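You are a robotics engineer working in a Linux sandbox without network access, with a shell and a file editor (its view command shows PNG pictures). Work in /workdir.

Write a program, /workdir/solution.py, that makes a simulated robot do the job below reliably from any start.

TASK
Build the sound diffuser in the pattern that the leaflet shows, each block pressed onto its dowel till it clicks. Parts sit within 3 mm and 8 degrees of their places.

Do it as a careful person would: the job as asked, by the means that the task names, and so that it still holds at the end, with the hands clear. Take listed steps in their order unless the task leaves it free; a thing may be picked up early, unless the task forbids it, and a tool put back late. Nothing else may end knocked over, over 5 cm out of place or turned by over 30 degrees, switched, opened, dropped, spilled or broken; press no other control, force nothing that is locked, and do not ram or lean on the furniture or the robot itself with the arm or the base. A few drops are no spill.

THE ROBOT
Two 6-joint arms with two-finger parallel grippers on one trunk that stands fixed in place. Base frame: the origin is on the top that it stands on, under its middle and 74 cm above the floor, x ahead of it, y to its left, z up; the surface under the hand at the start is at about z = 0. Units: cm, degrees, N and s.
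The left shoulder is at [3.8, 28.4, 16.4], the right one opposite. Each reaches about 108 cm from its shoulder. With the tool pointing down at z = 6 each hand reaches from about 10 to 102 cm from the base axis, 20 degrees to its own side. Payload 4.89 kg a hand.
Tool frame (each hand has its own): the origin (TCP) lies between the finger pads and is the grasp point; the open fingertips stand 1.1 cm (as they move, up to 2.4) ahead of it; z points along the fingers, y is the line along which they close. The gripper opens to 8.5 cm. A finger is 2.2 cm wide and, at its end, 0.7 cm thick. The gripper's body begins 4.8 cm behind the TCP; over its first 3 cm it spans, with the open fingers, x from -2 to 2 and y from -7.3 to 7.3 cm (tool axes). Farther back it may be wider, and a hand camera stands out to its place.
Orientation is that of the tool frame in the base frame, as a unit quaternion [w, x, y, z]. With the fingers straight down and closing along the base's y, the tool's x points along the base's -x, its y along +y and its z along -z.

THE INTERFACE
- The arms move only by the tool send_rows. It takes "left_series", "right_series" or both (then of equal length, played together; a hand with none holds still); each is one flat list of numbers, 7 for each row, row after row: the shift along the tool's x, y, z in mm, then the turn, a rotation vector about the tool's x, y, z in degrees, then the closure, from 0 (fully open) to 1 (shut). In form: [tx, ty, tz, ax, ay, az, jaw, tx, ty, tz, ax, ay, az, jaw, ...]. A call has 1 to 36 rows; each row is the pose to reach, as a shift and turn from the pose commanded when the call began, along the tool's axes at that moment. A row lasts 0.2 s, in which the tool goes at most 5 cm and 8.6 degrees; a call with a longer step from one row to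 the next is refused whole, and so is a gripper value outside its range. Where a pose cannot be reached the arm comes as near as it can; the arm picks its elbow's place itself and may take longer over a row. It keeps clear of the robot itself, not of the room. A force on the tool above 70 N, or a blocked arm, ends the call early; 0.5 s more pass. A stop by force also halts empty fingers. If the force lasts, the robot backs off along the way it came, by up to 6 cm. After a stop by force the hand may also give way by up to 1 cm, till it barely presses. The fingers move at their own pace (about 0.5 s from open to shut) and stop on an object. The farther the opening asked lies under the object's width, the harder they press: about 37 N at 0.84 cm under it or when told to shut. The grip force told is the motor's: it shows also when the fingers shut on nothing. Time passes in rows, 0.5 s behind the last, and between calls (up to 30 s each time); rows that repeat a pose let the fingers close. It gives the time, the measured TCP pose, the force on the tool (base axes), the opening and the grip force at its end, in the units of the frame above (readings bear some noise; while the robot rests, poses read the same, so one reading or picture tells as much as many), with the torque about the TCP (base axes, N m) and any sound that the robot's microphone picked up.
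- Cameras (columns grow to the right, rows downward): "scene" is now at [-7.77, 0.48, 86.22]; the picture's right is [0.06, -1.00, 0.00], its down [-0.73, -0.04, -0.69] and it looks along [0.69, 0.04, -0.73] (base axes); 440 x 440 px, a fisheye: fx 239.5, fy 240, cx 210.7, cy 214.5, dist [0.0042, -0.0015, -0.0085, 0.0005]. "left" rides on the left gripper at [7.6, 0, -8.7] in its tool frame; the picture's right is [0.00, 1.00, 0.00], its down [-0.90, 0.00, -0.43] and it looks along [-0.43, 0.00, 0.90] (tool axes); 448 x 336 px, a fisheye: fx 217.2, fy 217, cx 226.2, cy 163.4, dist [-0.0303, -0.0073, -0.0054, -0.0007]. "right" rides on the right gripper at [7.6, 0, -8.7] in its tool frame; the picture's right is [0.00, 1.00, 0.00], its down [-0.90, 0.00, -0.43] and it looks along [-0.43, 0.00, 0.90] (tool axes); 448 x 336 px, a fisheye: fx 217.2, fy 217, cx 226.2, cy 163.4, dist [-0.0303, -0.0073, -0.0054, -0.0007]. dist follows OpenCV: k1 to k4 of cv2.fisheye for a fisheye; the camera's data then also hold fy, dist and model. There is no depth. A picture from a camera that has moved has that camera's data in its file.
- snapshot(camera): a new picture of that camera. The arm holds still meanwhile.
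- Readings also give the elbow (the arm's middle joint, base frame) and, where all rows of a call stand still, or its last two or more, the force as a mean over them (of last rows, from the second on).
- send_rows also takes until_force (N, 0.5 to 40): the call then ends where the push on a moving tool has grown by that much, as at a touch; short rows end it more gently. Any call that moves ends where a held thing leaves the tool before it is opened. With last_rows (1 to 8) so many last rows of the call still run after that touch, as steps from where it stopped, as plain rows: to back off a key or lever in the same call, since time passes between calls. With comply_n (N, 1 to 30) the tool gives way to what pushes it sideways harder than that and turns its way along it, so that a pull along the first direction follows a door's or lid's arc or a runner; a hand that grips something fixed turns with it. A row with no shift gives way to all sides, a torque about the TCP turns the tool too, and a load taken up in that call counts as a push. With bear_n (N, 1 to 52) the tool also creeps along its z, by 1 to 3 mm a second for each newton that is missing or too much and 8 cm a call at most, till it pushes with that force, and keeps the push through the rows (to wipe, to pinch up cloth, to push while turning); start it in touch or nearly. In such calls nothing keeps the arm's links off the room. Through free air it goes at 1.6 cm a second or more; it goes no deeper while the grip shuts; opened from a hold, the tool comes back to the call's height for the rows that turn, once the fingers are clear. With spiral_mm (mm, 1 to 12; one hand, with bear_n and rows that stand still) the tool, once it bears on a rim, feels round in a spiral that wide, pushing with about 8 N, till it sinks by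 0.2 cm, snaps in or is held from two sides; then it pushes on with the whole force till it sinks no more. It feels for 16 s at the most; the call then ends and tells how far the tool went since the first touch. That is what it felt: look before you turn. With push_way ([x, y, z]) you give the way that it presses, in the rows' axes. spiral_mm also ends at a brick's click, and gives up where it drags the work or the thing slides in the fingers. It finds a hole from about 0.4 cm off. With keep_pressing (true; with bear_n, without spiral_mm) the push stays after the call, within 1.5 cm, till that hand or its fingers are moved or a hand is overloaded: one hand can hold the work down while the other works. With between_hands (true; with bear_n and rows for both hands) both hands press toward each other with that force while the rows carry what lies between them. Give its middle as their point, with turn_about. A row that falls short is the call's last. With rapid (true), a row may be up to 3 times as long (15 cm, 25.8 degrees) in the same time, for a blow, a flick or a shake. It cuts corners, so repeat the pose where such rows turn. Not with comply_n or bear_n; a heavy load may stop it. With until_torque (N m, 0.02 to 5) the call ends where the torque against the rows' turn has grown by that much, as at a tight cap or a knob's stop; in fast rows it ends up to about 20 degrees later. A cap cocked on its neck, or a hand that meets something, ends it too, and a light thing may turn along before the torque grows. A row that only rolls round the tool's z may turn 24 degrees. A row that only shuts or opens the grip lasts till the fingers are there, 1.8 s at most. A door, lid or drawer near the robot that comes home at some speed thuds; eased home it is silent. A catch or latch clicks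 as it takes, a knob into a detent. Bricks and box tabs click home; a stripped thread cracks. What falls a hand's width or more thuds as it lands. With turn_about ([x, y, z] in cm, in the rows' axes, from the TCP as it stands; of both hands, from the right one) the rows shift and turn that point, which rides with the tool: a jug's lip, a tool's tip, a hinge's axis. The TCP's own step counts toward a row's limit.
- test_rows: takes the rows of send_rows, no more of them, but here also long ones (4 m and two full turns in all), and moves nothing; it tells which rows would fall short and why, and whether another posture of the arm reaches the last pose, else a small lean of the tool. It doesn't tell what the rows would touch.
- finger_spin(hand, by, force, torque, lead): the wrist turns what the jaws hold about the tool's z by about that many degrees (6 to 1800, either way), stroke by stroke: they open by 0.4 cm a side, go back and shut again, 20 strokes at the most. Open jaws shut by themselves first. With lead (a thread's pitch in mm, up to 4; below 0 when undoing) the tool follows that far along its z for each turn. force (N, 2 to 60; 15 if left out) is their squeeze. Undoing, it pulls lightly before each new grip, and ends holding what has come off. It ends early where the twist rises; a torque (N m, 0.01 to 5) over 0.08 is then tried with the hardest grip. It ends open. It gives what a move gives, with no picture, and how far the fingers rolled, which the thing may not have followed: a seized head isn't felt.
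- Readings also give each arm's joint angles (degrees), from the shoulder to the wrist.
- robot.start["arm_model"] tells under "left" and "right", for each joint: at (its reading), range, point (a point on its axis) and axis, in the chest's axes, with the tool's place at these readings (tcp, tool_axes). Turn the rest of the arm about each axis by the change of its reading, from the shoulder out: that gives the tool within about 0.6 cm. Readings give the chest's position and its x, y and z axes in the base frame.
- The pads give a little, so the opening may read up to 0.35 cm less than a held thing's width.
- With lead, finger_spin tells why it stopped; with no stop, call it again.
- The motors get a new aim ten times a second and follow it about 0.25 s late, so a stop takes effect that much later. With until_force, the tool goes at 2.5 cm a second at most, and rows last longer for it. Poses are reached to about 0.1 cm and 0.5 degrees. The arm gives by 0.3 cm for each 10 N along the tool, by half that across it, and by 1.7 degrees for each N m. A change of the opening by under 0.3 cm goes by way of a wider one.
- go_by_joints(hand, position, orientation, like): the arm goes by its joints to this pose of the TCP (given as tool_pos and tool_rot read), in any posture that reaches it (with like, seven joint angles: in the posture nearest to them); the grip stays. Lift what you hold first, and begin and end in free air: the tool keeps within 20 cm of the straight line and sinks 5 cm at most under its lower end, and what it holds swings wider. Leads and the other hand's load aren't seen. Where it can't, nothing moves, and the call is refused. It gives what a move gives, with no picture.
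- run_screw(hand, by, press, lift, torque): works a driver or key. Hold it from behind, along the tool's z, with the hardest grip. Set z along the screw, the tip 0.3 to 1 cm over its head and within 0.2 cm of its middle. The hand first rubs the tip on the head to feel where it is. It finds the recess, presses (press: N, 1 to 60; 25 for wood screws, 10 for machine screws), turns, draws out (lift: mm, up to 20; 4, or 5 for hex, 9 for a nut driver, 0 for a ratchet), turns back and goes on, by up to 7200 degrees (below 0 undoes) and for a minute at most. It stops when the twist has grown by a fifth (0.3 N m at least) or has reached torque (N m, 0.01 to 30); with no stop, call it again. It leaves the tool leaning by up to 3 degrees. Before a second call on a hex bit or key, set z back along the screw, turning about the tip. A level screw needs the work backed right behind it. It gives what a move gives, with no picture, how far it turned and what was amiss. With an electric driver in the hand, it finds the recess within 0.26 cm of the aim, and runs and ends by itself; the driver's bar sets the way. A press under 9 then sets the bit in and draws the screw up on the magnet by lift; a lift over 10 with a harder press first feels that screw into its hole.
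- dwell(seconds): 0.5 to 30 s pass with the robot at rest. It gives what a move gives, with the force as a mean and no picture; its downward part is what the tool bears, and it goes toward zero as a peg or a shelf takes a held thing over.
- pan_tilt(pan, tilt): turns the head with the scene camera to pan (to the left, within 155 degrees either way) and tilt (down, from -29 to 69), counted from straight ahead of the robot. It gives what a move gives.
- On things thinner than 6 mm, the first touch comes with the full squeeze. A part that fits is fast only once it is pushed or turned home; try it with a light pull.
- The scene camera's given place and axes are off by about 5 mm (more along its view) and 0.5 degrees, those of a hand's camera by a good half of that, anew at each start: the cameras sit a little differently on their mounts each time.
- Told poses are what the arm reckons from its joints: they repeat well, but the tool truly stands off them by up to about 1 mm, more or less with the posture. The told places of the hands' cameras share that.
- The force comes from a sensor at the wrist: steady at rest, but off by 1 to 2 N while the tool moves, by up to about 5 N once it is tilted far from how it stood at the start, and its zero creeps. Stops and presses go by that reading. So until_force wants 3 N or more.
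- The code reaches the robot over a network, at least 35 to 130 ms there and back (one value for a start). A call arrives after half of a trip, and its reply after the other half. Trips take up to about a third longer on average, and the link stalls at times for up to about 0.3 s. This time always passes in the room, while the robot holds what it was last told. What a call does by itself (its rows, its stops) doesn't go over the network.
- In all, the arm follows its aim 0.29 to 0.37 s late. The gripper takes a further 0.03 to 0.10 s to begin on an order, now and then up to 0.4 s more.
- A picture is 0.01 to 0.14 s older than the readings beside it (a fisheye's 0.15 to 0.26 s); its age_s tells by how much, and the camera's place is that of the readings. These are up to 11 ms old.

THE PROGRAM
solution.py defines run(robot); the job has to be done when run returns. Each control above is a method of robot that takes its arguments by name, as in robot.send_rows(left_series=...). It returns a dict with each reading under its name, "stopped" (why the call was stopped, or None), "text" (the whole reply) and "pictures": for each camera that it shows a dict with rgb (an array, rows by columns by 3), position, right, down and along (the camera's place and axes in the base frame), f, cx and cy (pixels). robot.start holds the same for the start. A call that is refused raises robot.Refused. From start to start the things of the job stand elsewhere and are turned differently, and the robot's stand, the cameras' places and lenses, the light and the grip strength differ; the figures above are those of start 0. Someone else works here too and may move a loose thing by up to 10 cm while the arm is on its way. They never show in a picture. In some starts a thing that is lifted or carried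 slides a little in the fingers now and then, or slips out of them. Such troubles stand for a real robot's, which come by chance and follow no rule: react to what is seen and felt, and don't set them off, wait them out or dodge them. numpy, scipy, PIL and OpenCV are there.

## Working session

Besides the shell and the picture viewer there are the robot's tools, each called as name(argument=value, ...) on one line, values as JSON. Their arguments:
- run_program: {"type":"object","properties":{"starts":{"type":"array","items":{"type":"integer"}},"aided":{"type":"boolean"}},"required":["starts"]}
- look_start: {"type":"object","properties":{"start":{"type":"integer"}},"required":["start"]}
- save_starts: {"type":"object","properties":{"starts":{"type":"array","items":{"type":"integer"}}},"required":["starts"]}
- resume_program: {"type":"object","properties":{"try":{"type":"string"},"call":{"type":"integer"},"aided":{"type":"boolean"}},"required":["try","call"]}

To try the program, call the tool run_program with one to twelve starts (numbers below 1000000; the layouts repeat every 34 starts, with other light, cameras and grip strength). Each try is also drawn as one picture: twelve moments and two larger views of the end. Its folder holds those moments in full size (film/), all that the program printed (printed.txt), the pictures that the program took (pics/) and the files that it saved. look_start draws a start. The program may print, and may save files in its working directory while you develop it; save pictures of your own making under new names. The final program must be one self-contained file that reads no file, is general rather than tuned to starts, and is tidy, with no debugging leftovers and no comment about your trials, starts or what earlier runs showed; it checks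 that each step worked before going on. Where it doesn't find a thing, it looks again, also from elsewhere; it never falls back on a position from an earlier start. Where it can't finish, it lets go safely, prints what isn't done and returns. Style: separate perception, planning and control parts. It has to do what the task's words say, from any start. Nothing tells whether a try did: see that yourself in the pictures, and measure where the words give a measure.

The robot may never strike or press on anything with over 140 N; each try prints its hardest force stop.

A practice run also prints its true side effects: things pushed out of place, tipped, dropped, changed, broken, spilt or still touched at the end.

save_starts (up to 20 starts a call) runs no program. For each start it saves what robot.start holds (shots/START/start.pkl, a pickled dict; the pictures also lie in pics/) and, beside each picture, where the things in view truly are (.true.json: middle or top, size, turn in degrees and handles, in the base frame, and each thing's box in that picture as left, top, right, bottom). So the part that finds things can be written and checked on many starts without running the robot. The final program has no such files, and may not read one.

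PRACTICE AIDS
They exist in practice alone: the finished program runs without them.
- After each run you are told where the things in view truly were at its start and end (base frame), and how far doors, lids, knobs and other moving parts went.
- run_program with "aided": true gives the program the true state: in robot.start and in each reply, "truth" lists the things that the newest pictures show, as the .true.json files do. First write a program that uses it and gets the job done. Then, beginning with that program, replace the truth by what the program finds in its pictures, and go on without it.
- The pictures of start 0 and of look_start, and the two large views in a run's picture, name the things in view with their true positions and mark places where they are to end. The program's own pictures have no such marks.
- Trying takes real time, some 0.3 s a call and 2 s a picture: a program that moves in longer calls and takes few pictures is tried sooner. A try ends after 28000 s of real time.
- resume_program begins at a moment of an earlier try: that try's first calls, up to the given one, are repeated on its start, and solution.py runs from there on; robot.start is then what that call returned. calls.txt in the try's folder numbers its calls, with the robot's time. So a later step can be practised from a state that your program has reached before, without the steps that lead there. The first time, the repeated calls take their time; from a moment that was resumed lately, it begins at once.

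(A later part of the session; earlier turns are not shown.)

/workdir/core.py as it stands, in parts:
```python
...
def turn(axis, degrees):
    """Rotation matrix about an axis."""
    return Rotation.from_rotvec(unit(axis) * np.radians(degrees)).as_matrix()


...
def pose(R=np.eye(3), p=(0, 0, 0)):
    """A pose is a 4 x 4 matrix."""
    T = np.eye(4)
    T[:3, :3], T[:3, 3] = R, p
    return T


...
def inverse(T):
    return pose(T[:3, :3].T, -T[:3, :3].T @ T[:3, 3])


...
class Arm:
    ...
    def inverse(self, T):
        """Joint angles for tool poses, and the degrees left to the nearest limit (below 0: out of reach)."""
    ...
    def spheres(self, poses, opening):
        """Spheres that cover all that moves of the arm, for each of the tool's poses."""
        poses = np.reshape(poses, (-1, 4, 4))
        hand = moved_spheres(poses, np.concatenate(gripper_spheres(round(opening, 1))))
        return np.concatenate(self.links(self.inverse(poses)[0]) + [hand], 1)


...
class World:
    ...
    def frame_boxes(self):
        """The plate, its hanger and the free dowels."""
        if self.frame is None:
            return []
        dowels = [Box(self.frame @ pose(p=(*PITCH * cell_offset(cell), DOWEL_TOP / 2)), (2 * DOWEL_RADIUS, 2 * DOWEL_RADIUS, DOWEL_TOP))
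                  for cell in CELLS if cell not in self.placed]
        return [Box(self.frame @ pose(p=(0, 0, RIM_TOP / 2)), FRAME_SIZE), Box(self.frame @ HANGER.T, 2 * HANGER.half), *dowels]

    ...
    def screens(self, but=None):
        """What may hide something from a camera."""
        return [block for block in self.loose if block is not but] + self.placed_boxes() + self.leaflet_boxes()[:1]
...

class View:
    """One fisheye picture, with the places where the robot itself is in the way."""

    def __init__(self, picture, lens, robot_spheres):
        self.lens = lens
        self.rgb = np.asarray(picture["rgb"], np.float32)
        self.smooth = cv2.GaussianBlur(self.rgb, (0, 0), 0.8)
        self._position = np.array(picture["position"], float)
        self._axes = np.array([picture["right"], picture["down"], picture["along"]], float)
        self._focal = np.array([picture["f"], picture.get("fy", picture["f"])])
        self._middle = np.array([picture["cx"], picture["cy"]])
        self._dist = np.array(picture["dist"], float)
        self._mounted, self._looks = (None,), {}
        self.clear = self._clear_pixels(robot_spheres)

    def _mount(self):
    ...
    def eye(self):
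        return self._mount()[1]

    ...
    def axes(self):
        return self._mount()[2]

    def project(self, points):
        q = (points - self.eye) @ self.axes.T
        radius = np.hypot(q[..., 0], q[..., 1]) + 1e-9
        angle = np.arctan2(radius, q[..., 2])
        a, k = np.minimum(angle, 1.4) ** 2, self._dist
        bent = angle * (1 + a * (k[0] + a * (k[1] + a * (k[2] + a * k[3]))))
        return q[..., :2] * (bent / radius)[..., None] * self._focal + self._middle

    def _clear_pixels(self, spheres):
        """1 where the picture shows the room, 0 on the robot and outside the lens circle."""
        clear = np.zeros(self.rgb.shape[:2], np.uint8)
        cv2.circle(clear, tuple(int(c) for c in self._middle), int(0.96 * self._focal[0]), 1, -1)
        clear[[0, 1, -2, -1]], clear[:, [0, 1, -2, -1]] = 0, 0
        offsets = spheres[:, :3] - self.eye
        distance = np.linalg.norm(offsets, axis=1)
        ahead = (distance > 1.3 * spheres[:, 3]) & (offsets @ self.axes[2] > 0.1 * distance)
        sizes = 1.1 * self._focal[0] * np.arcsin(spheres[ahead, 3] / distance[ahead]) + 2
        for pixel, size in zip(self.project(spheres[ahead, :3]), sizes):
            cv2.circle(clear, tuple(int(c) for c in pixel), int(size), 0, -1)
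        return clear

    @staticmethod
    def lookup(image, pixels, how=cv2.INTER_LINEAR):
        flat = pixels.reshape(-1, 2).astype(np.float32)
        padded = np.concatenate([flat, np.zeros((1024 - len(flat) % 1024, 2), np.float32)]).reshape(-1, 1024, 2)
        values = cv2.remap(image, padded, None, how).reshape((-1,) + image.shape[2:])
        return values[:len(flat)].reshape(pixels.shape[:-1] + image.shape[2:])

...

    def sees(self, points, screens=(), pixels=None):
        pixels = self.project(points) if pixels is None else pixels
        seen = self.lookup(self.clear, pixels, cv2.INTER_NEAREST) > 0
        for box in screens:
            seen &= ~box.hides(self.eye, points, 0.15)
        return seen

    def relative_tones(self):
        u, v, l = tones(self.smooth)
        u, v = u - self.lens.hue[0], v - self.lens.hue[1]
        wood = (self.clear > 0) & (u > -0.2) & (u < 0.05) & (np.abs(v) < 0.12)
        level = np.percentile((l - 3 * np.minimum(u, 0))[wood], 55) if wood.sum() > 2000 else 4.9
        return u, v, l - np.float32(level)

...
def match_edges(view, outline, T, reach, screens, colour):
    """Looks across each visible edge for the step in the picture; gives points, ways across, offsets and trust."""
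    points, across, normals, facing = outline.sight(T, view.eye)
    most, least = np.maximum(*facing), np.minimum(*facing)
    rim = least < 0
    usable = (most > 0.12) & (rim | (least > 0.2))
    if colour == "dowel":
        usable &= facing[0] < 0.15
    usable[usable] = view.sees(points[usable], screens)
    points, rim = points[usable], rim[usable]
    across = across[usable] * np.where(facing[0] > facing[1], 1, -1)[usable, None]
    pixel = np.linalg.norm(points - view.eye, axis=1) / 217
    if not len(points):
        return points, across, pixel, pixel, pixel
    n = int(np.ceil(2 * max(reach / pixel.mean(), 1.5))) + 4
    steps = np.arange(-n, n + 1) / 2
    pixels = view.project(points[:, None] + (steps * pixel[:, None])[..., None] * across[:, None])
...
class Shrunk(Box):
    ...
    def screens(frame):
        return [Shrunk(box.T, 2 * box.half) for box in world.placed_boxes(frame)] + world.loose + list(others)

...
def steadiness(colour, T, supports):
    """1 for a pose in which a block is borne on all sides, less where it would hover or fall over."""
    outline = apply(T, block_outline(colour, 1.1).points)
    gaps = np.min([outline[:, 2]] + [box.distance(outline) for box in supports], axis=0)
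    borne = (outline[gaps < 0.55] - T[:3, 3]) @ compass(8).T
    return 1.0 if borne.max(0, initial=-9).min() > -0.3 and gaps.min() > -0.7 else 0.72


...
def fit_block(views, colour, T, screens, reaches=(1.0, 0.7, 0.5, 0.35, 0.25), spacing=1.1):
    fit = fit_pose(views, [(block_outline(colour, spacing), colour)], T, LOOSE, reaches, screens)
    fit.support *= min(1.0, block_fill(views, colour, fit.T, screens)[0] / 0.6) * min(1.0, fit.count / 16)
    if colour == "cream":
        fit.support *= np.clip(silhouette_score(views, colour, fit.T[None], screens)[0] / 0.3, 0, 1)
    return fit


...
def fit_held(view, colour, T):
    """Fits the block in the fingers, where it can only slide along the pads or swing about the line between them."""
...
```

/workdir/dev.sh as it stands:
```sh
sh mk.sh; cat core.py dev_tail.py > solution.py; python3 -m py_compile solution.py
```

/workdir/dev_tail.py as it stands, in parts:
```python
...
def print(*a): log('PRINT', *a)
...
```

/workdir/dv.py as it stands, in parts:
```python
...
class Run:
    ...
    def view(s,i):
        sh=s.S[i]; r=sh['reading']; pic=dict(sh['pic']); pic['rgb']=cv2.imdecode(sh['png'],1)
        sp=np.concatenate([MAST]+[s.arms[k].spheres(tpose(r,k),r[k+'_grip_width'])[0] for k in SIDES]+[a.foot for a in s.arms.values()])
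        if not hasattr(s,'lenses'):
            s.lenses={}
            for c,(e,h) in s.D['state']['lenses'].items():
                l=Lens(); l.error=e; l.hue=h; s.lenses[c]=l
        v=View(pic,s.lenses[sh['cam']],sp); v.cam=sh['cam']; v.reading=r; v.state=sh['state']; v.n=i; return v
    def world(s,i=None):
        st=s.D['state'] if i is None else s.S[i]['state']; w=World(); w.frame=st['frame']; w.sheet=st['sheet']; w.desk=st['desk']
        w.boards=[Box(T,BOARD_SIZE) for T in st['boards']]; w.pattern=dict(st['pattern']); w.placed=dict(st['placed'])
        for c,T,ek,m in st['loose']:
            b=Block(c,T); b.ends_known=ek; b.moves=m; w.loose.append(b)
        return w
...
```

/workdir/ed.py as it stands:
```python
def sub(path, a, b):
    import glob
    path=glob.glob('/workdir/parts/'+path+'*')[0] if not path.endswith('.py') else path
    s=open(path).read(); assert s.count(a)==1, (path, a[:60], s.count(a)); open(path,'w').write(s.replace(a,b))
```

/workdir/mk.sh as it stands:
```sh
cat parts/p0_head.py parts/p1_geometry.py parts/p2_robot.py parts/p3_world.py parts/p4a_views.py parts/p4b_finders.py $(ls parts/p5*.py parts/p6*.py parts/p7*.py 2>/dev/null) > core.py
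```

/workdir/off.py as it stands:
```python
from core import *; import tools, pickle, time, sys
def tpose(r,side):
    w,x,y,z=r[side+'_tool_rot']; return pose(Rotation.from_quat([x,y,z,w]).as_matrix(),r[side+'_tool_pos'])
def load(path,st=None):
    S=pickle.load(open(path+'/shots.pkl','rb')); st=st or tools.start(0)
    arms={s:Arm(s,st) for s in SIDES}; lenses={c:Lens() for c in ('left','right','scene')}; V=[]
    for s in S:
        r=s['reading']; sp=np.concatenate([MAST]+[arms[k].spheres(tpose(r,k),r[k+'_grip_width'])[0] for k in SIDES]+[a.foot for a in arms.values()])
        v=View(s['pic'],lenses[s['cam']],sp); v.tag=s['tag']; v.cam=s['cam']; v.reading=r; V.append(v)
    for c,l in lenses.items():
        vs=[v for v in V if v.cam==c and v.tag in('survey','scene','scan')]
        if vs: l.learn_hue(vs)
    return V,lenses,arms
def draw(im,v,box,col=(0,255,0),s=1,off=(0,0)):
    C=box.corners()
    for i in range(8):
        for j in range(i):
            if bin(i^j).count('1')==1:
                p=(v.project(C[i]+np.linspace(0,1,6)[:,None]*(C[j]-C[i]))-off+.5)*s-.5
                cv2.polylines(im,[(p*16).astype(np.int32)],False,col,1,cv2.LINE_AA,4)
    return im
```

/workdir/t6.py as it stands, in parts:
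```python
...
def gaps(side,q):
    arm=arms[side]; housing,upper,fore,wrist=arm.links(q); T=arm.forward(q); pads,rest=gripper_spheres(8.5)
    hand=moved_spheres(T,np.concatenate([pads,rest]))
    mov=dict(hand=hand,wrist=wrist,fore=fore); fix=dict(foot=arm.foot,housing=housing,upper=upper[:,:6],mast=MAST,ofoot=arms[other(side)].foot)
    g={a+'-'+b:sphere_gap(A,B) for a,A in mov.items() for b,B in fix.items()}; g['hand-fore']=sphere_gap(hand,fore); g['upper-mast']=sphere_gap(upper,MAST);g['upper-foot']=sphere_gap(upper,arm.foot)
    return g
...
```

View /workdir/v/a.png

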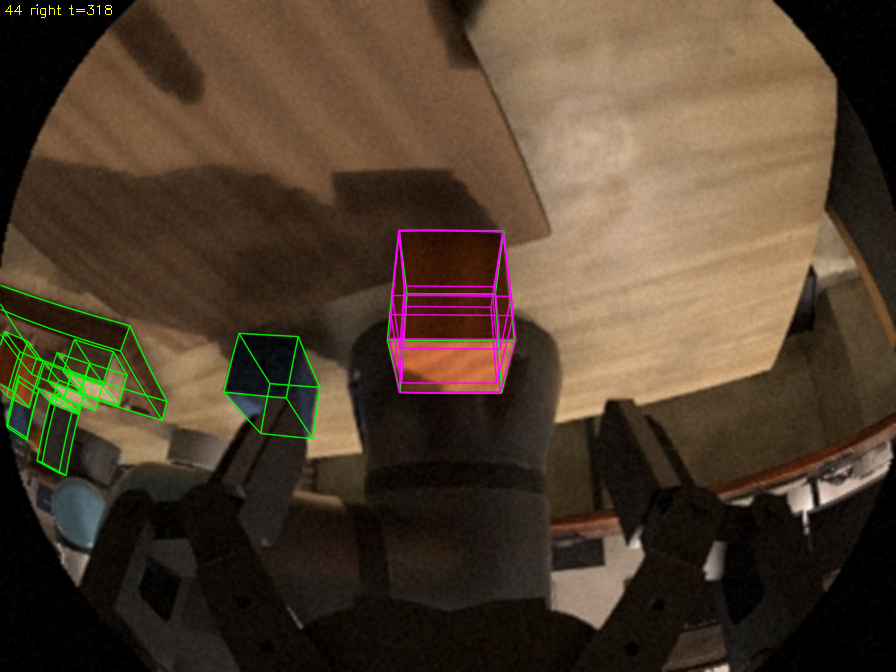

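```bash
cd /workdir && python3 - <<'E'
from ed import sub
sub('p4a','''        self.clear = self._clear_pixels(robot_spheres)
''','''        self._reach = self._clear_reach(robot_spheres)
''')
sub('p4a','''    def _clear_pixels(self, spheres):
        """1 where the picture shows the room, 0 on the robot and outside the lens circle."""
        clear = np.zeros(self.rgb.shape[:2], np.uint8)
        cv2.circle(clear, tuple(int(c) for c in self._middle), int(0.96 * self._focal[0]), 1, -1)
        clear[[0, 1, -2, -1]], clear[:, [0, 1, -2, -1]] = 0, 0
        offsets = spheres[:, :3] - self.eye
        distance = np.linalg.norm(offsets, axis=1)
        ahead = (distance > 1.3 * spheres[:, 3]) & (offsets @ self.axes[2] > 0.1 * distance)
        sizes = 1.1 * self._focal[0] * np.arcsin(spheres[ahead, 3] / distance[ahead]) + 2
        for pixel, size in zip(self.project(spheres[ahead, :3]), sizes):
            cv2.circle(clear, tuple(int(c) for c in pixel), int(size), 0, -1)
        return clear
''','''    def _clear_reach(self, spheres):
        """For each pixel, how far it sees before the robot is in the way: FAR if it isn't, 0 outside the lens circle."""
        reach, lens = np.full(self.rgb.shape[:2], FAR, np.uint8), np.zeros(self.rgb.shape[:2], np.uint8)
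        cv2.circle(lens, tuple(int(c) for c in self._middle), int(0.96 * self._focal[0]), 1, -1)
        lens[[0, 1, -2, -1]], lens[:, [0, 1, -2, -1]] = 0, 0
        offsets = spheres[:, :3] - self.eye
        distance = np.linalg.norm(offsets, axis=1)
        ahead = (distance > 1.3 * spheres[:, 3]) & (offsets @ self.axes[2] > 0.1 * distance)
        sizes = 1.1 * self._focal[0] * np.arcsin(spheres[ahead, 3] / distance[ahead]) + 2
        discs = np.column_stack([(distance - spheres[:, 3])[ahead], self.project(spheres[ahead, :3]), sizes]).astype(int)
        for near, column, row, size in sorted(discs.tolist(), reverse=True):
            cv2.circle(reach, (column, row), size, near, -1)
        return reach * lens
''')
sub('p4a','''    def sees(self, points, screens=(), pixels=None):
        pixels = self.project(points) if pixels is None else pixels
        seen = self.lookup(self.clear, pixels, cv2.INTER_NEAREST) > 0
''','''    def sees(self, points, screens=(), pixels=None, before_robot=False):
        """Whether each point is in sight; one with the robot behind it counts only if that is asked for."""
        reach = self.lookup(self._reach, self.project(points) if pixels is None else pixels, cv2.INTER_NEAREST)
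        seen = reach > np.linalg.norm(points - self.eye, axis=-1) if before_robot else reach == FAR
''')
sub('p4a','(self.clear > 0)','(self._reach == FAR)')
sub('p4a','''class View:
''','''FAR = 255


class View:
''')
sub('p4a','usable[usable] = view.sees(points[usable], screens)','usable[usable] = view.sees(points[usable], screens, before_robot=colour != "black")')
sub('p4b','''    return 1.0 if borne.max(0, initial=-9).min() > -0.3 and gaps.min() > -0.7 else 0.72
''','''    if gaps.min() < -0.7:
        return 0.72 if gaps.min() > -1.2 else 0.4
    return 1.0 if borne.max(0, initial=-9).min() > -0.3 else 0.72
''')
sub('p4b','less where it would hover or fall over.','less where it would hover, fall over or sink in.')
E
./dev.sh; grep -n "\.clear" *.py parts/* | grep -v "^core\|^solution" | grep -v clearance | head; python3 - <<'E'
from dv import *
R=Run('013_start1'); v=R.view(44); w=R.world(44)
b=min(w.loose,key=lambda b:np.linalg.norm(b.centre-(17,-47,4)))
sc=w.screens(b); sup=sc+w.boards+w.frame_boxes()
for Rr in [np.eye(3),turn(X,90),turn(Y,90)]:
    f=fit_block([v],b.colour,b.T@pose(Rr),sc,(0.8,0.6,0.4,0.3,0.25),0.7); print(f.support,f.count,f.T[:3,3],f.T[:3,2],steadiness(b.colour,f.T,sup))
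# held-block fits before/after the change
for name in ('013_start10','013_start16'):
  R=Run(name); out=[]
  for i,s in enumerate(R.S):
    for k,(T,o,c,g) in s['state']['hands'].items():
        if c and k==s['cam']:
            v=R.view(i); T0=tpose(v.reading,k)@inverse(g); f=fit_held(v,c,T0); out.append((round(f.support,2),f.count))
  print(out[:16])
E
./lg 013_start10 | grep held | head -16 | awk '{printf "(%s,%s) ",$5,$6}'
```

```text
0.9990816738294519 46 [ 17.16 -47.33   3.86] [-0.   -0.01  1.  ] 0.72
0.0 40 [ 14.49 -46.     2.69] [0.45 0.89 0.01] 1.0
0.7212708177773849 46 [ 17.53 -47.57   4.35] [-0.89  0.46 -0.01] 0.72
[(0.89, 68), (0.96, 67), (0.8, 72), (0.93, 69), (0.92, 69), (0.98, 71), (0.97, 86), (0.99, 87), (0.99, 85), (0.99, 85), (0.97, 88), (0.92, 87), (0.95, 102), (0.88, 102), (0.95, 101), (0.98, 100)]
[(0.97, 66), (1.0, 64), (0.79, 63), (0.75, 63), (0.95, 67), (0.96, 68), (0.94, 64), (0.8, 63), (0.96, 84), (0.93, 86), (0.99, 87), (0.93, 85), (0.98, 85), (0.98, 84), (1.0, 101), (0.99, 101)]
(0.88,65) (0.96,64) (0.77,66) (0.94,64) (0.91,64) (0.97,64) (0.96,72) (1.0,72) (0.96,72) (0.96,73) (spiral,p) (0.97,75) (0.94,73) (spiral,p) (0.95,89) (0.88,88) 
```

run_program(starts=[4,6,8,9,11,12,13,14,15,17,18,19])

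```text
start 4: the program ran to its end; ended at 803 s after 397 calls; force stops 0; side effects: none; picture: runs/014_start4/film.png
truly, at the start (base frame, cm): diffuser frame middle [30.3, -8.2, 1.6], turned -169.0 degrees; diffuser block middle [35.2, 14.2, 2.6], turned 143.0 degrees; diffuser block middle [23.3, -34.6, 2.6], turned 145.0 degrees; diffuser block middle [52.0, 24.8, 2.6], turned 94.0 degrees; diffuser block middle [24.1, -45.6, 3.9], turned -32.0 degrees; diffuser block middle [16.1, 18.6, 2.3], turned 19.0 degrees; diffuser block middle [40.7, -56.7, 5.1], turned 175.0 degrees; diffuser block middle [45.4, 25.6, 5.1], turned -76.0 degrees; diffuser block middle [56.7, -41.8, 3.2], turned 99.0 degrees; diffuser block middle [48.3, 16.1, 3.9], turned 123.0 degrees; diffuser block middle [39.7, -38.8, 6.4], turned -14.0 degrees; diffuser block middle [37.4, 43.5, 2.3], turned 36.0 degrees; diffuser block middle [45.1, -65.6, 2.3], turned -119.0 degrees; film viewer plug middle [19.7, -78.5, 21.5], turned 90.0 degrees; film viewer take-up reel middle [31.2, -87.9, 26.0], turned to 0.0 degrees (shut 0.0, open 360.0); film viewer cord middle [21.4, -85.2, 13.4]
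truly, at the end (base frame, cm): diffuser frame middle [30.1, -8.1, 1.6], turned -169.0 degrees; diffuser block middle [32.1, -6.2, 3.5], turned 101.0 degrees; diffuser block middle [28.3, -11.7, 3.5], turned 101.0 degrees; diffuser block middle [35.8, -0.7, 3.5], turned 101.0 degrees; diffuser block middle [37.6, -9.9, 4.8], turned 101.0 degrees; diffuser block middle [27.5, -7.0, 6.0], turned -169.0 degrees; diffuser block middle [23.7, -12.5, 6.0], turned -169.0 degrees; diffuser block middle [31.2, -1.5, 6.0], turned -80.0 degrees; diffuser block middle [26.6, -2.4, 4.8], turned -79.0 degrees; diffuser block middle [22.9, -7.9, 4.8], turned 11.0 degrees; diffuser block middle [36.7, -5.3, 7.3], turned 11.0 degrees; diffuser block middle [22.0, -3.3, 7.3], turned 10.0 degrees; diffuser block middle [33.0, -10.8, 7.3], turned 101.0 degrees
truly, parts that move: film viewer take-up reel turns from 0 (shut) to 360 (open) degrees: 0 at the start, 0 to 0 on the way, 0 at the end

start 6: the program ran to its end; ended at 978 s after 461 calls; force stops 0; side effects: none; picture: runs/014_start6/film.png
truly, at the start (base frame, cm): diffuser frame middle [28.0, -3.4, 1.6], turned -164.0 degrees; diffuser block middle [30.2, 15.2, 2.6], turned -100.0 degrees; diffuser block middle [46.8, -8.0, 1.5], turned -113.0 degrees; diffuser block middle [43.1, 14.7, 2.6], turned 4.0 degrees; diffuser block middle [35.7, -21.3, 3.9], turned -178.0 degrees; diffuser block middle [26.4, 38.6, 5.1], turned 81.0 degrees; diffuser block middle [16.2, -29.6, 2.3], turned -73.0 degrees; diffuser block middle [37.1, 49.3, 2.3], turned -66.0 degrees; diffuser block middle [42.9, -29.7, 3.9], turned 41.0 degrees; diffuser block middle [51.3, 42.7, 3.6], turned 149.0 degrees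; diffuser block middle [60.6, -31.9, 2.3], turned 1.0 degrees; diffuser block middle [27.8, 26.0, 6.4], turned 73.0 degrees; diffuser block middle [18.8, -35.3, 5.3], turned -77.0 degrees; diffuser leaflet middle [67.3, -3.1, 13.3], turned -93.0 degrees; block board middle [38.5, 27.5, 0.6], turned -90.0 degrees; block board middle [38.5, -33.5, 0.6], turned -90.0 degrees
truly, at the end (base frame, cm): diffuser frame middle [28.0, -3.4, 1.6], turned -164.0 degrees; diffuser block middle [26.6, -7.0, 3.5], turned -164.0 degrees; diffuser block middle [29.8, -1.2, 3.5], turned -74.0 degrees; diffuser block middle [33.0, 4.6, 3.5], turned 17.0 degrees; diffuser block middle [20.8, -3.8, 4.8], turned -73.0 degrees; diffuser block middle [28.5, 3.3, 6.0], turned -74.0 degrees; diffuser block middle [22.1, -8.3, 6.0], turned -164.0 degrees; diffuser block middle [25.3, -2.5, 6.0], turned 107.0 degrees; diffuser block middle [24.0, 2.0, 4.8], turned 106.0 degrees; diffuser block middle [35.7, -4.4, 4.8], turned -163.0 degrees; diffuser block middle [31.2, -5.7, 7.3], turned 106.0 degrees; diffuser block middle [34.4, 0.1, 7.3], turned -164.0 degrees; diffuser block middle [19.5, 0.7, 7.3], turned -73.0 degrees
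truly, parts that move: film viewer take-up reel turns from 0 (shut) to 360 (open) degrees: 0 at the start, 0 to 0 on the way, 0 at the end

start 8: the program ran to its end; ended at 637 s after 303 calls; force stops 0; side effects: none; picture: runs/014_start8/film.png
truly, at the start (base frame, cm): diffuser frame middle [37.8, 1.3, 1.6], turned 100.0 degrees; diffuser block middle [57.0, 40.9, 1.5], turned 5.0 degrees; diffuser block middle [27.5, -15.8, 2.6], turned -131.0 degrees; diffuser block middle [21.5, -1.1, 1.5], turned -20.0 degrees; diffuser block middle [19.1, -34.5, 2.8], turned -113.0 degrees; diffuser block middle [37.2, 30.7, 5.1], turned -150.0 degrees; diffuser block middle [20.2, -7.7, 4.0], turned 96.0 degrees; diffuser block middle [35.6, 22.3, 5.1], turned -105.0 degrees; diffuser block middle [29.8, -44.0, 3.5], turned 53.0 degrees; diffuser block middle [47.4, 45.9, 3.9], turned 20.0 degrees; diffuser block middle [48.6, -36.1, 6.4], turned -158.0 degrees; diffuser block middle [46.3, 24.2, 6.4], turned 47.0 degrees; diffuser block middle [28.9, -34.0, 6.4], turned 21.0 degrees; diffuser leaflet middle [66.3, -1.1, 13.3], turned -89.0 degrees; block board middle [38.5, 32.5, 0.6], turned -90.0 degrees; block board middle [38.5, -28.5, 0.6], turned -90.0 degrees
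truly, at the end (base frame, cm): diffuser frame middle [37.7, 1.4, 1.6], turned 100.0 degrees; diffuser block middle [39.7, -0.7, 3.5], turned -80.0 degrees; diffuser block middle [34.3, 3.2, 3.5], turned -80.0 degrees; diffuser block middle [45.1, -4.5, 3.5], turned 10.0 degrees; diffuser block middle [38.1, 8.6, 4.8], turned 10.0 degrees; diffuser block middle [44.3, 0.1, 6.0], turned 99.0 degrees; diffuser block middle [33.5, 7.8, 6.0], turned 99.0 degrees; diffuser block middle [38.9, 4.0, 6.0], turned -80.0 degrees; diffuser block middle [35.9, -6.1, 4.8], turned -170.0 degrees; diffuser block middle [43.5, 4.8, 4.8], turned 10.0 degrees; diffuser block middle [35.1, -1.5, 7.3], turned -80.0 degrees; diffuser block middle [42.7, 9.4, 7.3], turned 10.0 degrees; diffuser block middle [40.5, -5.3, 7.3], turned -80.0 degrees
truly, parts that move: film viewer take-up reel turns from 0 (shut) to 360 (open) degrees: 0 at the start, 0 to 0 on the way, 0 at the end

start 9: the program ran to its end; ended at 1592 s after 624 calls; force stops 0; side effects: none; picture: runs/014_start9/film.png
truly, at the start (base frame, cm): diffuser frame middle [37.4, -2.5, 1.6], turned -92.0 degrees; diffuser block middle [42.7, 43.9, 2.1], turned 167.0 degrees; diffuser block middle [38.5, -18.6, 2.4], turned 30.0 degrees; diffuser block middle [23.2, -37.3, 3.9], turned 74.0 degrees; diffuser block middle [32.8, 38.3, 5.1], turned 176.0 degrees; diffuser block middle [31.4, -53.5, 2.3], turned -67.0 degrees; diffuser block middle [21.8, -5.2, 4.0], turned 142.0 degrees; diffuser block middle [19.9, -24.3, 3.2], turned -70.0 degrees; diffuser block middle [28.5, 25.0, 3.9], turned 48.0 degrees; diffuser block middle [47.9, -42.2, 6.4], turned 147.0 degrees; diffuser block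 middle [44.0, 28.9, 6.4], turned 150.0 degrees; diffuser block middle [61.6, -29.6, 2.3], turned 1.0 degrees; diffuser leaflet middle [66.7, 7.7, 13.3], turned -92.0 degrees; block board middle [38.5, -33.5, 0.6], turned -90.0 degrees; block board middle [36.3, 29.0, 0.6], turned -100.0 degrees
truly, at the end (base frame, cm): diffuser frame middle [37.1, -3.2, 1.6], turned -93.0 degrees; diffuser block middle [31.2, 4.1, 3.5], turned 177.0 degrees; diffuser block middle [40.1, -5.7, 3.5], turned 87.0 degrees; diffuser block middle [39.5, 1.2, 4.3], turned -5.0 degrees; diffuser block middle [35.2, -10.2, 4.8], turned 177.0 degrees; diffuser block middle [56.0, 44.0, 4.0], turned -150.0 degrees; diffuser block middle [31.4, -53.5, 2.3], turned -67.0 degrees; diffuser block middle [15.9, -5.9, 4.0], turned 120.0 degrees; diffuser block middle [30.8, -5.3, 4.8], turned 88.0 degrees; diffuser block middle [36.2, 19.0, 3.9], turned 120.0 degrees; diffuser block middle [47.9, -42.2, 6.4], turned 147.0 degrees; diffuser block middle [44.0, 28.9, 6.4], turned 150.0 degrees; diffuser block middle [61.6, -29.6, 2.3], turned 1.0 degrees
truly, parts that move: film viewer take-up reel turns from 0 (shut) to 360 (open) degrees: 0 at the start, 0 to 0 on the way, 0 at the end

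start 11: the program ran to its end; ended at 677 s after 317 calls; force stops 0; side effects: none; picture: runs/014_start11/film.png
truly, at the start (base frame, cm): diffuser frame middle [37.8, 7.7, 1.6], turned -26.0 degrees; diffuser block middle [32.9, 51.9, 2.6], turned -48.0 degrees; diffuser block middle [18.5, -30.4, 1.5], turned -64.0 degrees; diffuser block middle [54.6, 34.1, 2.1], turned -9.0 degrees; diffuser block middle [36.9, -17.6, 3.9], turned -5.0 degrees; diffuser block middle [18.9, 37.4, 4.5], turned -172.0 degrees; diffuser block middle [45.8, -27.4, 5.1], turned 92.0 degrees; diffuser block middle [18.3, 46.3, 4.0], turned 139.0 degrees; diffuser block middle [37.1, -24.8, 3.9], turned -136.0 degrees; diffuser block middle [28.1, 42.7, 3.9], turned 23.0 degrees; diffuser block middle [20.7, -10.9, 5.3], turned 90.0 degrees; diffuser block middle [37.4, 41.3, 6.4], turned 129.0 degrees; diffuser block middle [49.4, -14.4, 6.4], turned -67.0 degrees; block board middle [37.6, 41.1, 0.6], turned -93.0 degrees; block board middle [38.5, -23.5, 0.6], turned -90.0 degrees; diffuser leaflet middle [66.5, 7.3, 13.3], turned -93.0 degrees
truly, at the end (base frame, cm): diffuser frame middle [37.6, 7.8, 1.6], turned -26.0 degrees; diffuser block middle [41.1, 9.5, 3.5], turned -26.0 degrees; diffuser block middle [28.5, 5.3, 3.5], turned -26.0 degrees; diffuser block middle [34.8, 7.4, 3.5], turned -26.0 degrees; diffuser block middle [32.7, 13.7, 4.8], turned 63.0 degrees; diffuser block middle [45.3, 7.4, 6.0], turned 64.0 degrees; diffuser block middle [32.7, 3.2, 6.0], turned 153.0 degrees; diffuser block middle [39.0, 5.3, 6.0], turned -27.0 degrees; diffuser block middle [36.9, 1.1, 4.8], turned -117.0 degrees; diffuser block middle [43.2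, 3.2, 4.8], turned -27.0 degrees; diffuser block middle [30.6, 9.5, 7.3], turned 154.0 degrees; diffuser block middle [36.9, 11.6, 7.3], turned 64.0 degrees; diffuser block middle [41.1, -1.0, 7.3], turned 154.0 degrees; film viewer take-up reel middle [31.2, -67.9, 26.0], turned to 0.0 degrees (shut 0.0, open 360.0)
truly, parts that move: film viewer take-up reel turns from 0 (shut) to 360 (open) degrees: 0 at the start, 0 to 0 on the way, 0 at the end

start 12: the program ran to its end; ended at 659 s after 327 calls; force stops 0; side effects: none; picture: runs/014_start12/film.png
truly, at the start (base frame, cm): diffuser frame middle [36.6, -4.4, 1.6], turned -174.0 degrees; diffuser block middle [13.6, 10.7, 1.5], turned 41.0 degrees; diffuser block middle [45.6, -43.3, 2.6], turned 0.0 degrees; diffuser block middle [24.6, 43.5, 2.1], turned -4.0 degrees; diffuser block middle [30.1, -35.0, 3.9], turned 115.0 degrees; diffuser block middle [21.8, 10.8, 4.6], turned 137.0 degrees; diffuser block middle [33.1, -50.7, 2.3], turned 128.0 degrees; diffuser block middle [36.7, 35.1, 5.1], turned 82.0 degrees; diffuser block middle [18.4, -32.3, 3.9], turned 99.0 degrees; diffuser block middle [25.1, 35.0, 3.9], turned 100.0 degrees; diffuser block middle [22.8, -21.1, 6.4], turned -138.0 degrees; diffuser block middle [51.8, 26.2, 5.3], turned -1.0 degrees; diffuser block middle [42.0, -22.4, 6.4], turned 124.0 degrees; diffuser leaflet middle [61.4, -1.2, 13.3], turned -92.0 degrees; block board middle [32.0, -31.8, 0.6], turned -87.0 degrees; block board middle [33.5, 27.5, 0.6], turned -90.0 degrees
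truly, at the end (base frame, cm): diffuser frame middle [36.3, -4.4, 1.6], turned -174.0 degrees; diffuser block middle [42.7, 2.5, 3.5], turned 96.0 degrees; diffuser block middle [34.3, -7.8, 3.5], turned -84.0 degrees; diffuser block middle [38.5, -2.6, 3.5], turned 6.0 degrees; diffuser block middle [43.7, -6.8, 4.8], turned -174.0 degrees; diffuser block middle [29.6, -8.3, 6.0], turned 96.0 degrees; diffuser block middle [33.8, -3.1, 6.0], turned -84.0 degrees; diffuser block middle [38.0, 2.0, 6.0], turned 6.0 degrees; diffuser block middle [29.1, -3.6, 4.8], turned 96.0 degrees; diffuser block middle [33.3, 1.6, 4.8], turned -174.0 degrees; diffuser block middle [39.0, -7.3, 7.3], turned -174.0 degrees; diffuser block middle [43.2, -2.1, 7.3], turned 6.0 degrees; diffuser block middle [28.6, 1.1, 7.3], turned -84.0 degrees
truly, parts that move: film viewer take-up reel turns from 0 (shut) to 360 (open) degrees: 0 at the start, 0 to 0 on the way, 0 at the end

start 13: the program ran to its end; ended at 742 s after 371 calls; force stops 0; side effects: none; picture: runs/014_start13/film.png
truly, at the start (base frame, cm): diffuser frame middle [32.9, 4.1, 1.6], turned 169.0 degrees; diffuser block middle [57.3, 40.4, 1.5], turned 169.0 degrees; diffuser block middle [57.4, -24.1, 1.5], turned -158.0 degrees; diffuser block middle [38.2, 22.6, 2.6], turned 131.0 degrees; diffuser block middle [28.4, -37.5, 3.9], turned -104.0 degrees; diffuser block middle [45.0, 29.2, 5.1], turned -134.0 degrees; diffuser block middle [49.1, -43.3, 2.3], turned -161.0 degrees; diffuser block middle [47.2, 52.3, 2.3], turned -95.0 degrees; diffuser block middle [49.7, -3.8, 2.8], turned -169.0 degrees; diffuser block middle [22.9, 40.2, 3.9], turned 160.0 degrees;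 diffuser block middle [37.9, -34.7, 6.4], turned -175.0 degrees; diffuser block middle [23.0, 25.6, 6.4], turned -122.0 degrees; diffuser block middle [47.9, -19.4, 6.4], turned -153.0 degrees; diffuser leaflet middle [68.1, 5.0, 13.3], turned -90.0 degrees; block board middle [34.3, 36.6, 0.6], turned -105.0 degrees; block board middle [37.5, -24.6, 0.6], turned -87.0 degrees
truly, at the end (base frame, cm): diffuser frame middle [32.5, 4.0, 1.6], turned 169.0 degrees; diffuser block middle [29.6, 1.3, 3.5], turned -11.0 degrees; diffuser block middle [35.1, 5.1, 3.5], turned 169.0 degrees; diffuser block middle [40.6, 8.8, 3.5], turned 79.0 degrees; diffuser block middle [25.9, 6.9, 4.8], turned 79.0 degrees; diffuser block middle [25.0, 2.2, 6.0], turned -101.0 degrees; diffuser block middle [36.0, 9.7, 6.0], turned -101.0 degrees; diffuser block middle [30.5, 6.0, 6.0], turned 79.0 degrees; diffuser block middle [38.8, -0.5, 4.8], turned 79.0 degrees; diffuser block middle [31.4, 10.6, 4.8], turned 79.0 degrees; diffuser block middle [34.2, 0.4, 7.3], turned 169.0 degrees; diffuser block middle [26.8, 11.5, 7.3], turned -101.0 degrees; diffuser block middle [39.7, 4.2, 7.3], turned 169.0 degrees
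truly, parts that move: film viewer take-up reel turns from 0 (shut) to 360 (open) degrees: 0 at the start, 0 to 0 on the way, 0 at the end

start 14: the program ran to its end; ended at 666 s after 328 calls; force stops 0; side effects: none; picture: runs/014_start14/film.png
truly, at the start (base frame, cm): diffuser frame middle [36.9, -16.2, 1.6], turned -178.0 degrees; diffuser block middle [23.4, 14.7, 2.6], turned 162.0 degrees; diffuser block middle [34.2, -34.6, 2.6], turned 33.0 degrees; diffuser block middle [44.4, 26.9, 2.6], turned 12.0 degrees; diffuser block middle [18.6, -28.3, 2.8], turned 65.0 degrees; diffuser block middle [32.1, 11.6, 5.1], turned -33.0 degrees; diffuser block middle [57.7, -51.9, 4.0], turned -27.0 degrees; diffuser block middle [57.5, 26.7, 4.0], turned -114.0 degrees; diffuser block middle [42.9, -62.1, 2.3], turned 19.0 degrees; diffuser block middle [38.3, 1.9, 3.5], turned 125.0 degrees; diffuser block middle [47.1, -31.4, 6.4], turned -161.0 degrees; diffuser block middle [23.7, 25.5, 6.4], turned -26.0 degrees; diffuser block middle [36.7, -49.4, 6.4], turned 10.0 degrees; diffuser leaflet middle [65.6, -24.5, 13.3], turned -91.0 degrees; block board middle [38.5, -43.5, 0.6], turned -90.0 degrees; block board middle [37.6, 17.4, 0.6], turned -90.0 degrees
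truly, at the end (base frame, cm): diffuser frame middle [36.8, -16.2, 1.6], turned -178.0 degrees; diffuser block middle [39.1, -14.6, 3.5], turned -178.0 degrees; diffuser block middle [34.6, -19.4, 3.5], turned -88.0 degrees; diffuser block middle [43.7, -9.7, 3.5], turned 2.0 degrees; diffuser block middle [29.7, -14.9, 4.8], turned 2.0 degrees; diffuser block middle [29.9, -19.6, 6.0], turned -178.0 degrees; diffuser block middle [34.4, -14.7, 6.0], turned 92.0 degrees; diffuser block middle [39.0, -9.9, 6.0], turned -178.0 degrees; diffuser block middle [44.0, -19.1, 4.8], turned 92.0 degrees; diffuser block middle [34.3, -10.0, 4.8], turned 92.0 degrees; diffuser block middle [29.6, -10.2, 7.3], turned -88.0 degrees; diffuser block middle [43.8, -14.4, 7.3], turned -88.0 degrees; diffuser block middle [39.3, -19.3, 7.3], turned 2.0 degrees
truly, parts that move: film viewer take-up reel turns from 0 (shut) to 360 (open) degrees: 0 at the start, 0 to 0 on the way, 0 at the end

start 15: the program ran to its end; ended at 926 s after 445 calls; force stops 0; side effects: none; picture: runs/014_start15/film.png
truly, at the start (base frame, cm): diffuser frame middle [31.4, -0.7, 1.6], turned -111.0 degrees; diffuser block middle [20.8, 19.9, 2.1], turned 15.0 degrees; diffuser block middle [50.4, -6.7, 1.5], turned 179.0 degrees; diffuser block middle [31.5, 36.9, 2.6], turned -151.0 degrees; diffuser block middle [25.9, -32.7, 3.9], turned -48.0 degrees; diffuser block middle [62.0, 30.5, 2.3], turned -99.0 degrees; diffuser block middle [32.5, -41.4, 5.1], turned 40.0 degrees; diffuser block middle [40.8, 35.2, 5.1], turned -150.0 degrees; diffuser block middle [36.1, -33.4, 3.9], turned 157.0 degrees; diffuser block middle [30.2, 23.7, 3.9], turned 77.0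 degrees; diffuser block middle [57.6, -28.8, 5.3], turned -66.0 degrees; diffuser block middle [14.8, 29.9, 2.3], turned 96.0 degrees; diffuser block middle [48.4, -22.7, 6.4], turned 137.0 degrees; diffuser leaflet middle [67.1, -1.2, 13.3], turned -90.0 degrees; block board middle [38.1, -30.6, 0.6], turned -91.0 degrees; block board middle [38.5, 32.5, 0.6], turned -90.0 degrees
truly, at the end (base frame, cm): diffuser frame middle [31.2, -0.6, 1.6], turned -111.0 degrees; diffuser block middle [27.9, 8.2, 3.5], turned 158.0 degrees; diffuser block middle [30.6, 2.1, 3.5], turned -111.0 degrees; diffuser block middle [33.3, -3.9, 3.5], turned 159.0 degrees; diffuser block middle [24.5, -0.6, 4.8], turned -21.0 degrees; diffuser block middle [28.9, -2.2, 6.0], turned -111.0 degrees; diffuser block middle [26.2, 3.8, 6.0], turned 69.0 degrees; diffuser block middle [31.6, -8.3, 6.0], turned 159.0 degrees; diffuser block middle [27.2, -6.6, 4.8], turned 159.0 degrees; diffuser block middle [36.6, 4.8, 4.8], turned 69.0 degrees; diffuser block middle [32.2, 6.5, 7.3], turned -21.0 degrees; diffuser block middle [22.8, -5.0, 7.3], turned -21.0 degrees; diffuser block middle [34.9, 0.5, 7.3], turned 159.0 degrees
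truly, parts that move: film viewer take-up reel turns from 0 (shut) to 360 (open) degrees: 0 at the start, 0 to 0 on the way, 0 at the end

start 17: the program ran to its end; ended at 670 s after 323 calls; force stops 0; side effects: none; picture: runs/014_start17/film.png
truly, at the start (base frame, cm): diffuser frame middle [33.4, 2.7, 1.6], turned -103.0 degrees; diffuser block middle [23.3, 21.2, 2.6], turned -122.0 degrees; diffuser block middle [34.8, -33.0, 2.6], turned 91.0 degrees; diffuser block middle [50.3, 45.5, 2.6], turned 121.0 degrees; diffuser block middle [27.4, -39.7, 3.9], turned -161.0 degrees; diffuser block middle [25.0, 41.6, 5.1], turned 139.0 degrees; diffuser block middle [31.2, -15.7, 5.1], turned 72.0 degrees; diffuser block middle [19.5, 32.2, 4.4], turned 25.0 degrees; diffuser block middle [23.6, -14.8, 3.9], turned 175.0 degrees; diffuser block middle [51.9, 37.2, 3.9], turned -109.0 degrees; diffuser block middle [49.4, -11.2, 5.3], turned -164.0 degrees; diffuser block middle [29.7, 53.5, 2.3], turned -156.0 degrees; diffuser block middle [38.3, -14.9, 6.4], turned 169.0 degrees; diffuser leaflet middle [66.7, 7.8, 13.3], turned -91.0 degrees; block board middle [38.5, -28.5, 0.6], turned -90.0 degrees; patch lead middle [60.0, 80.8, 0.3]
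truly, at the end (base frame, cm): diffuser frame middle [33.2, 2.7, 1.6], turned -103.0 degrees; diffuser block middle [35.7, -0.3, 3.5], turned 166.0 degrees; diffuser block middle [32.3, 5.3, 3.5], turned 77.0 degrees; diffuser block middle [28.8, 11.0, 3.5], turned -13.0 degrees; diffuser block middle [26.6, 1.8, 4.8], turned -13.0 degrees; diffuser block middle [27.7, 6.4, 6.0], turned 76.0 degrees; diffuser block middle [31.2, 0.7, 6.0], turned 77.0 degrees; diffuser block middle [34.7, -4.9, 6.0], turned -103.0 degrees; diffuser block middle [30.1, -3.8, 4.8], turned 77.0 degrees; diffuser block middle [37.9, 8.8, 4.8], turned -103.0 degrees; diffuser block middle [25.5, -2.7, 7.3], turned 166.0 degrees; diffuser block middle [33.3, 9.9, 7.3], turned 167.0 degrees; diffuser block middle [36.8, 4.2, 7.3], turned -103.0 degrees
truly, parts that move: film viewer take-up reel turns from 0 (shut) to 360 (open) degrees: 0 at the start, 0 to 0 on the way, 0 at the end

start 18: the program ran to its end; ended at 744 s after 378 calls; force stops 0; side effects: none; picture: runs/014_start18/film.png
truly, at the start (base frame, cm): diffuser frame middle [31.1, 5.3, 1.6], turned 87.0 degrees; diffuser block middle [30.6, 40.0, 2.6], turned -170.0 degrees; diffuser block middle [50.7, -14.9, 2.6], turned -174.0 degrees; diffuser block middle [19.7, 27.5, 1.5], turned 54.0 degrees; diffuser block middle [42.5, -29.3, 3.9], turned 98.0 degrees; diffuser block middle [42.3, 24.7, 5.1], turned 39.0 degrees; diffuser block middle [45.7, -2.9, 4.0], turned 112.0 degrees; diffuser block middle [46.4, 55.6, 2.3], turned -33.0 degrees; diffuser block middle [20.9, -23.0, 3.4], turned 9.0 degrees; diffuser block middle [49.1, 14.3, 2.8], turned -173.0 degrees; diffuser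 block middle [15.2, -31.3, 2.3], turned 170.0 degrees; diffuser block middle [23.0, 45.3, 6.4], turned 143.0 degrees; diffuser block middle [57.1, -22.8, 5.3], turned 0.0 degrees; diffuser leaflet middle [65.8, 7.6, 13.3], turned -89.0 degrees; block board middle [38.5, -23.5, 0.6], turned -90.0 degrees; block board middle [38.2, 36.9, 0.6], turned -89.0 degrees
truly, at the end (base frame, cm): diffuser frame middle [30.9, 5.4, 1.6], turned 87.0 degrees; diffuser block middle [32.4, 2.9, 3.5], turned 177.0 degrees; diffuser block middle [36.9, -2.0, 3.5], turned 87.0 degrees; diffuser block middle [27.9, 7.9, 3.5], turned 87.0 degrees; diffuser block middle [27.5, -1.5, 4.8], turned 88.0 degrees; diffuser block middle [37.1, 2.7, 6.0], turned -2.0 degrees; diffuser block middle [28.2, 12.6, 6.0], turned -3.0 degrees; diffuser block middle [32.6, 7.6, 6.0], turned -3.0 degrees; diffuser block middle [37.3, 7.4, 4.8], turned 87.0 degrees; diffuser block middle [32.9, 12.3, 4.8], turned -93.0 degrees; diffuser block middle [37.6, 12.1, 7.3], turned 87.0 degrees; diffuser block middle [27.7, 3.2, 7.3], turned -3.0 degrees; diffuser block middle [32.2, -1.8, 7.3], turned -92.0 degrees
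truly, parts that move: film viewer take-up reel turns from 0 (shut) to 360 (open) degrees: 0 at the start, 0 to 0 on the way, 0 at the end

start 19: the program ran to its end; ended at 725 s after 338 calls; force stops 0; side effects: none; picture: runs/014_start19/film.png
truly, at the start (base frame, cm): diffuser frame middle [28.9, -4.2, 1.6], turned 25.0 degrees; diffuser block middle [19.3, 14.5, 1.5], turned -158.0 degrees; diffuser block middle [23.0, -24.0, 2.6], turned -118.0 degrees; diffuser block middle [56.5, 31.9, 2.1], turned -56.0 degrees; diffuser block middle [32.5, -42.0, 3.9], turned 91.0 degrees; diffuser block middle [39.3, 14.0, 5.1], turned -143.0 degrees; diffuser block middle [28.1, -33.0, 5.1], turned -53.0 degrees; diffuser block middle [49.0, 19.4, 5.1], turned 36.0 degrees; diffuser block middle [39.6, -51.1, 3.3], turned -76.0 degrees; diffuser block middle [37.8, 41.4, 3.9], turned -150.0 degrees; diffuser block middle [45.5, -31.7, 6.4], turned -10.0 degrees; diffuser block middle [29.9, 48.0, 2.3], turned -12.0 degrees; diffuser block middle [43.4, -40.5, 6.4], turned 35.0 degrees; diffuser leaflet middle [66.8, -7.5, 13.3], turned -88.0 degrees; block board middle [38.5, 27.5, 0.6], turned -90.0 degrees; block board middle [37.0, -34.6, 0.6], turned -90.0 degrees
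truly, at the end (base frame, cm): diffuser frame middle [28.7, -4.3, 1.6], turned 25.0 degrees; diffuser block middle [27.3, -6.8, 3.5], turned -155.0 degrees; diffuser block middle [25.0, -13.0, 3.5], turned -64.0 degrees; diffuser block middle [29.5, -0.5, 3.5], turned 26.0 degrees; diffuser block middle [33.5, -9.0, 4.8], turned 115.0 degrees; diffuser block middle [33.7, 1.5, 6.0], turned -65.0 degrees; diffuser block middle [31.5, -4.7, 6.0], turned -65.0 degrees; diffuser block middle [29.3, -11.0, 6.0], turned -65.0 degrees; diffuser block middle [21.0, -4.5, 4.8], turned 25.0 degrees; diffuser block middle [35.8, -2.7, 4.8], turned -155.0 degrees; diffuser block middle [25.3, -2.5, 7.3], turned 115.0 degrees; diffuser block middle [23.0, -8.8, 7.3], turned 115.0 degrees; diffuser block middle [37.8, -7.0, 7.3], turned 116.0 degrees
truly, parts that move: film viewer take-up reel turns from 0 (shut) to 360 (open) degrees: 0 at the start, 0 to 0 on the way, 0 at the end
```

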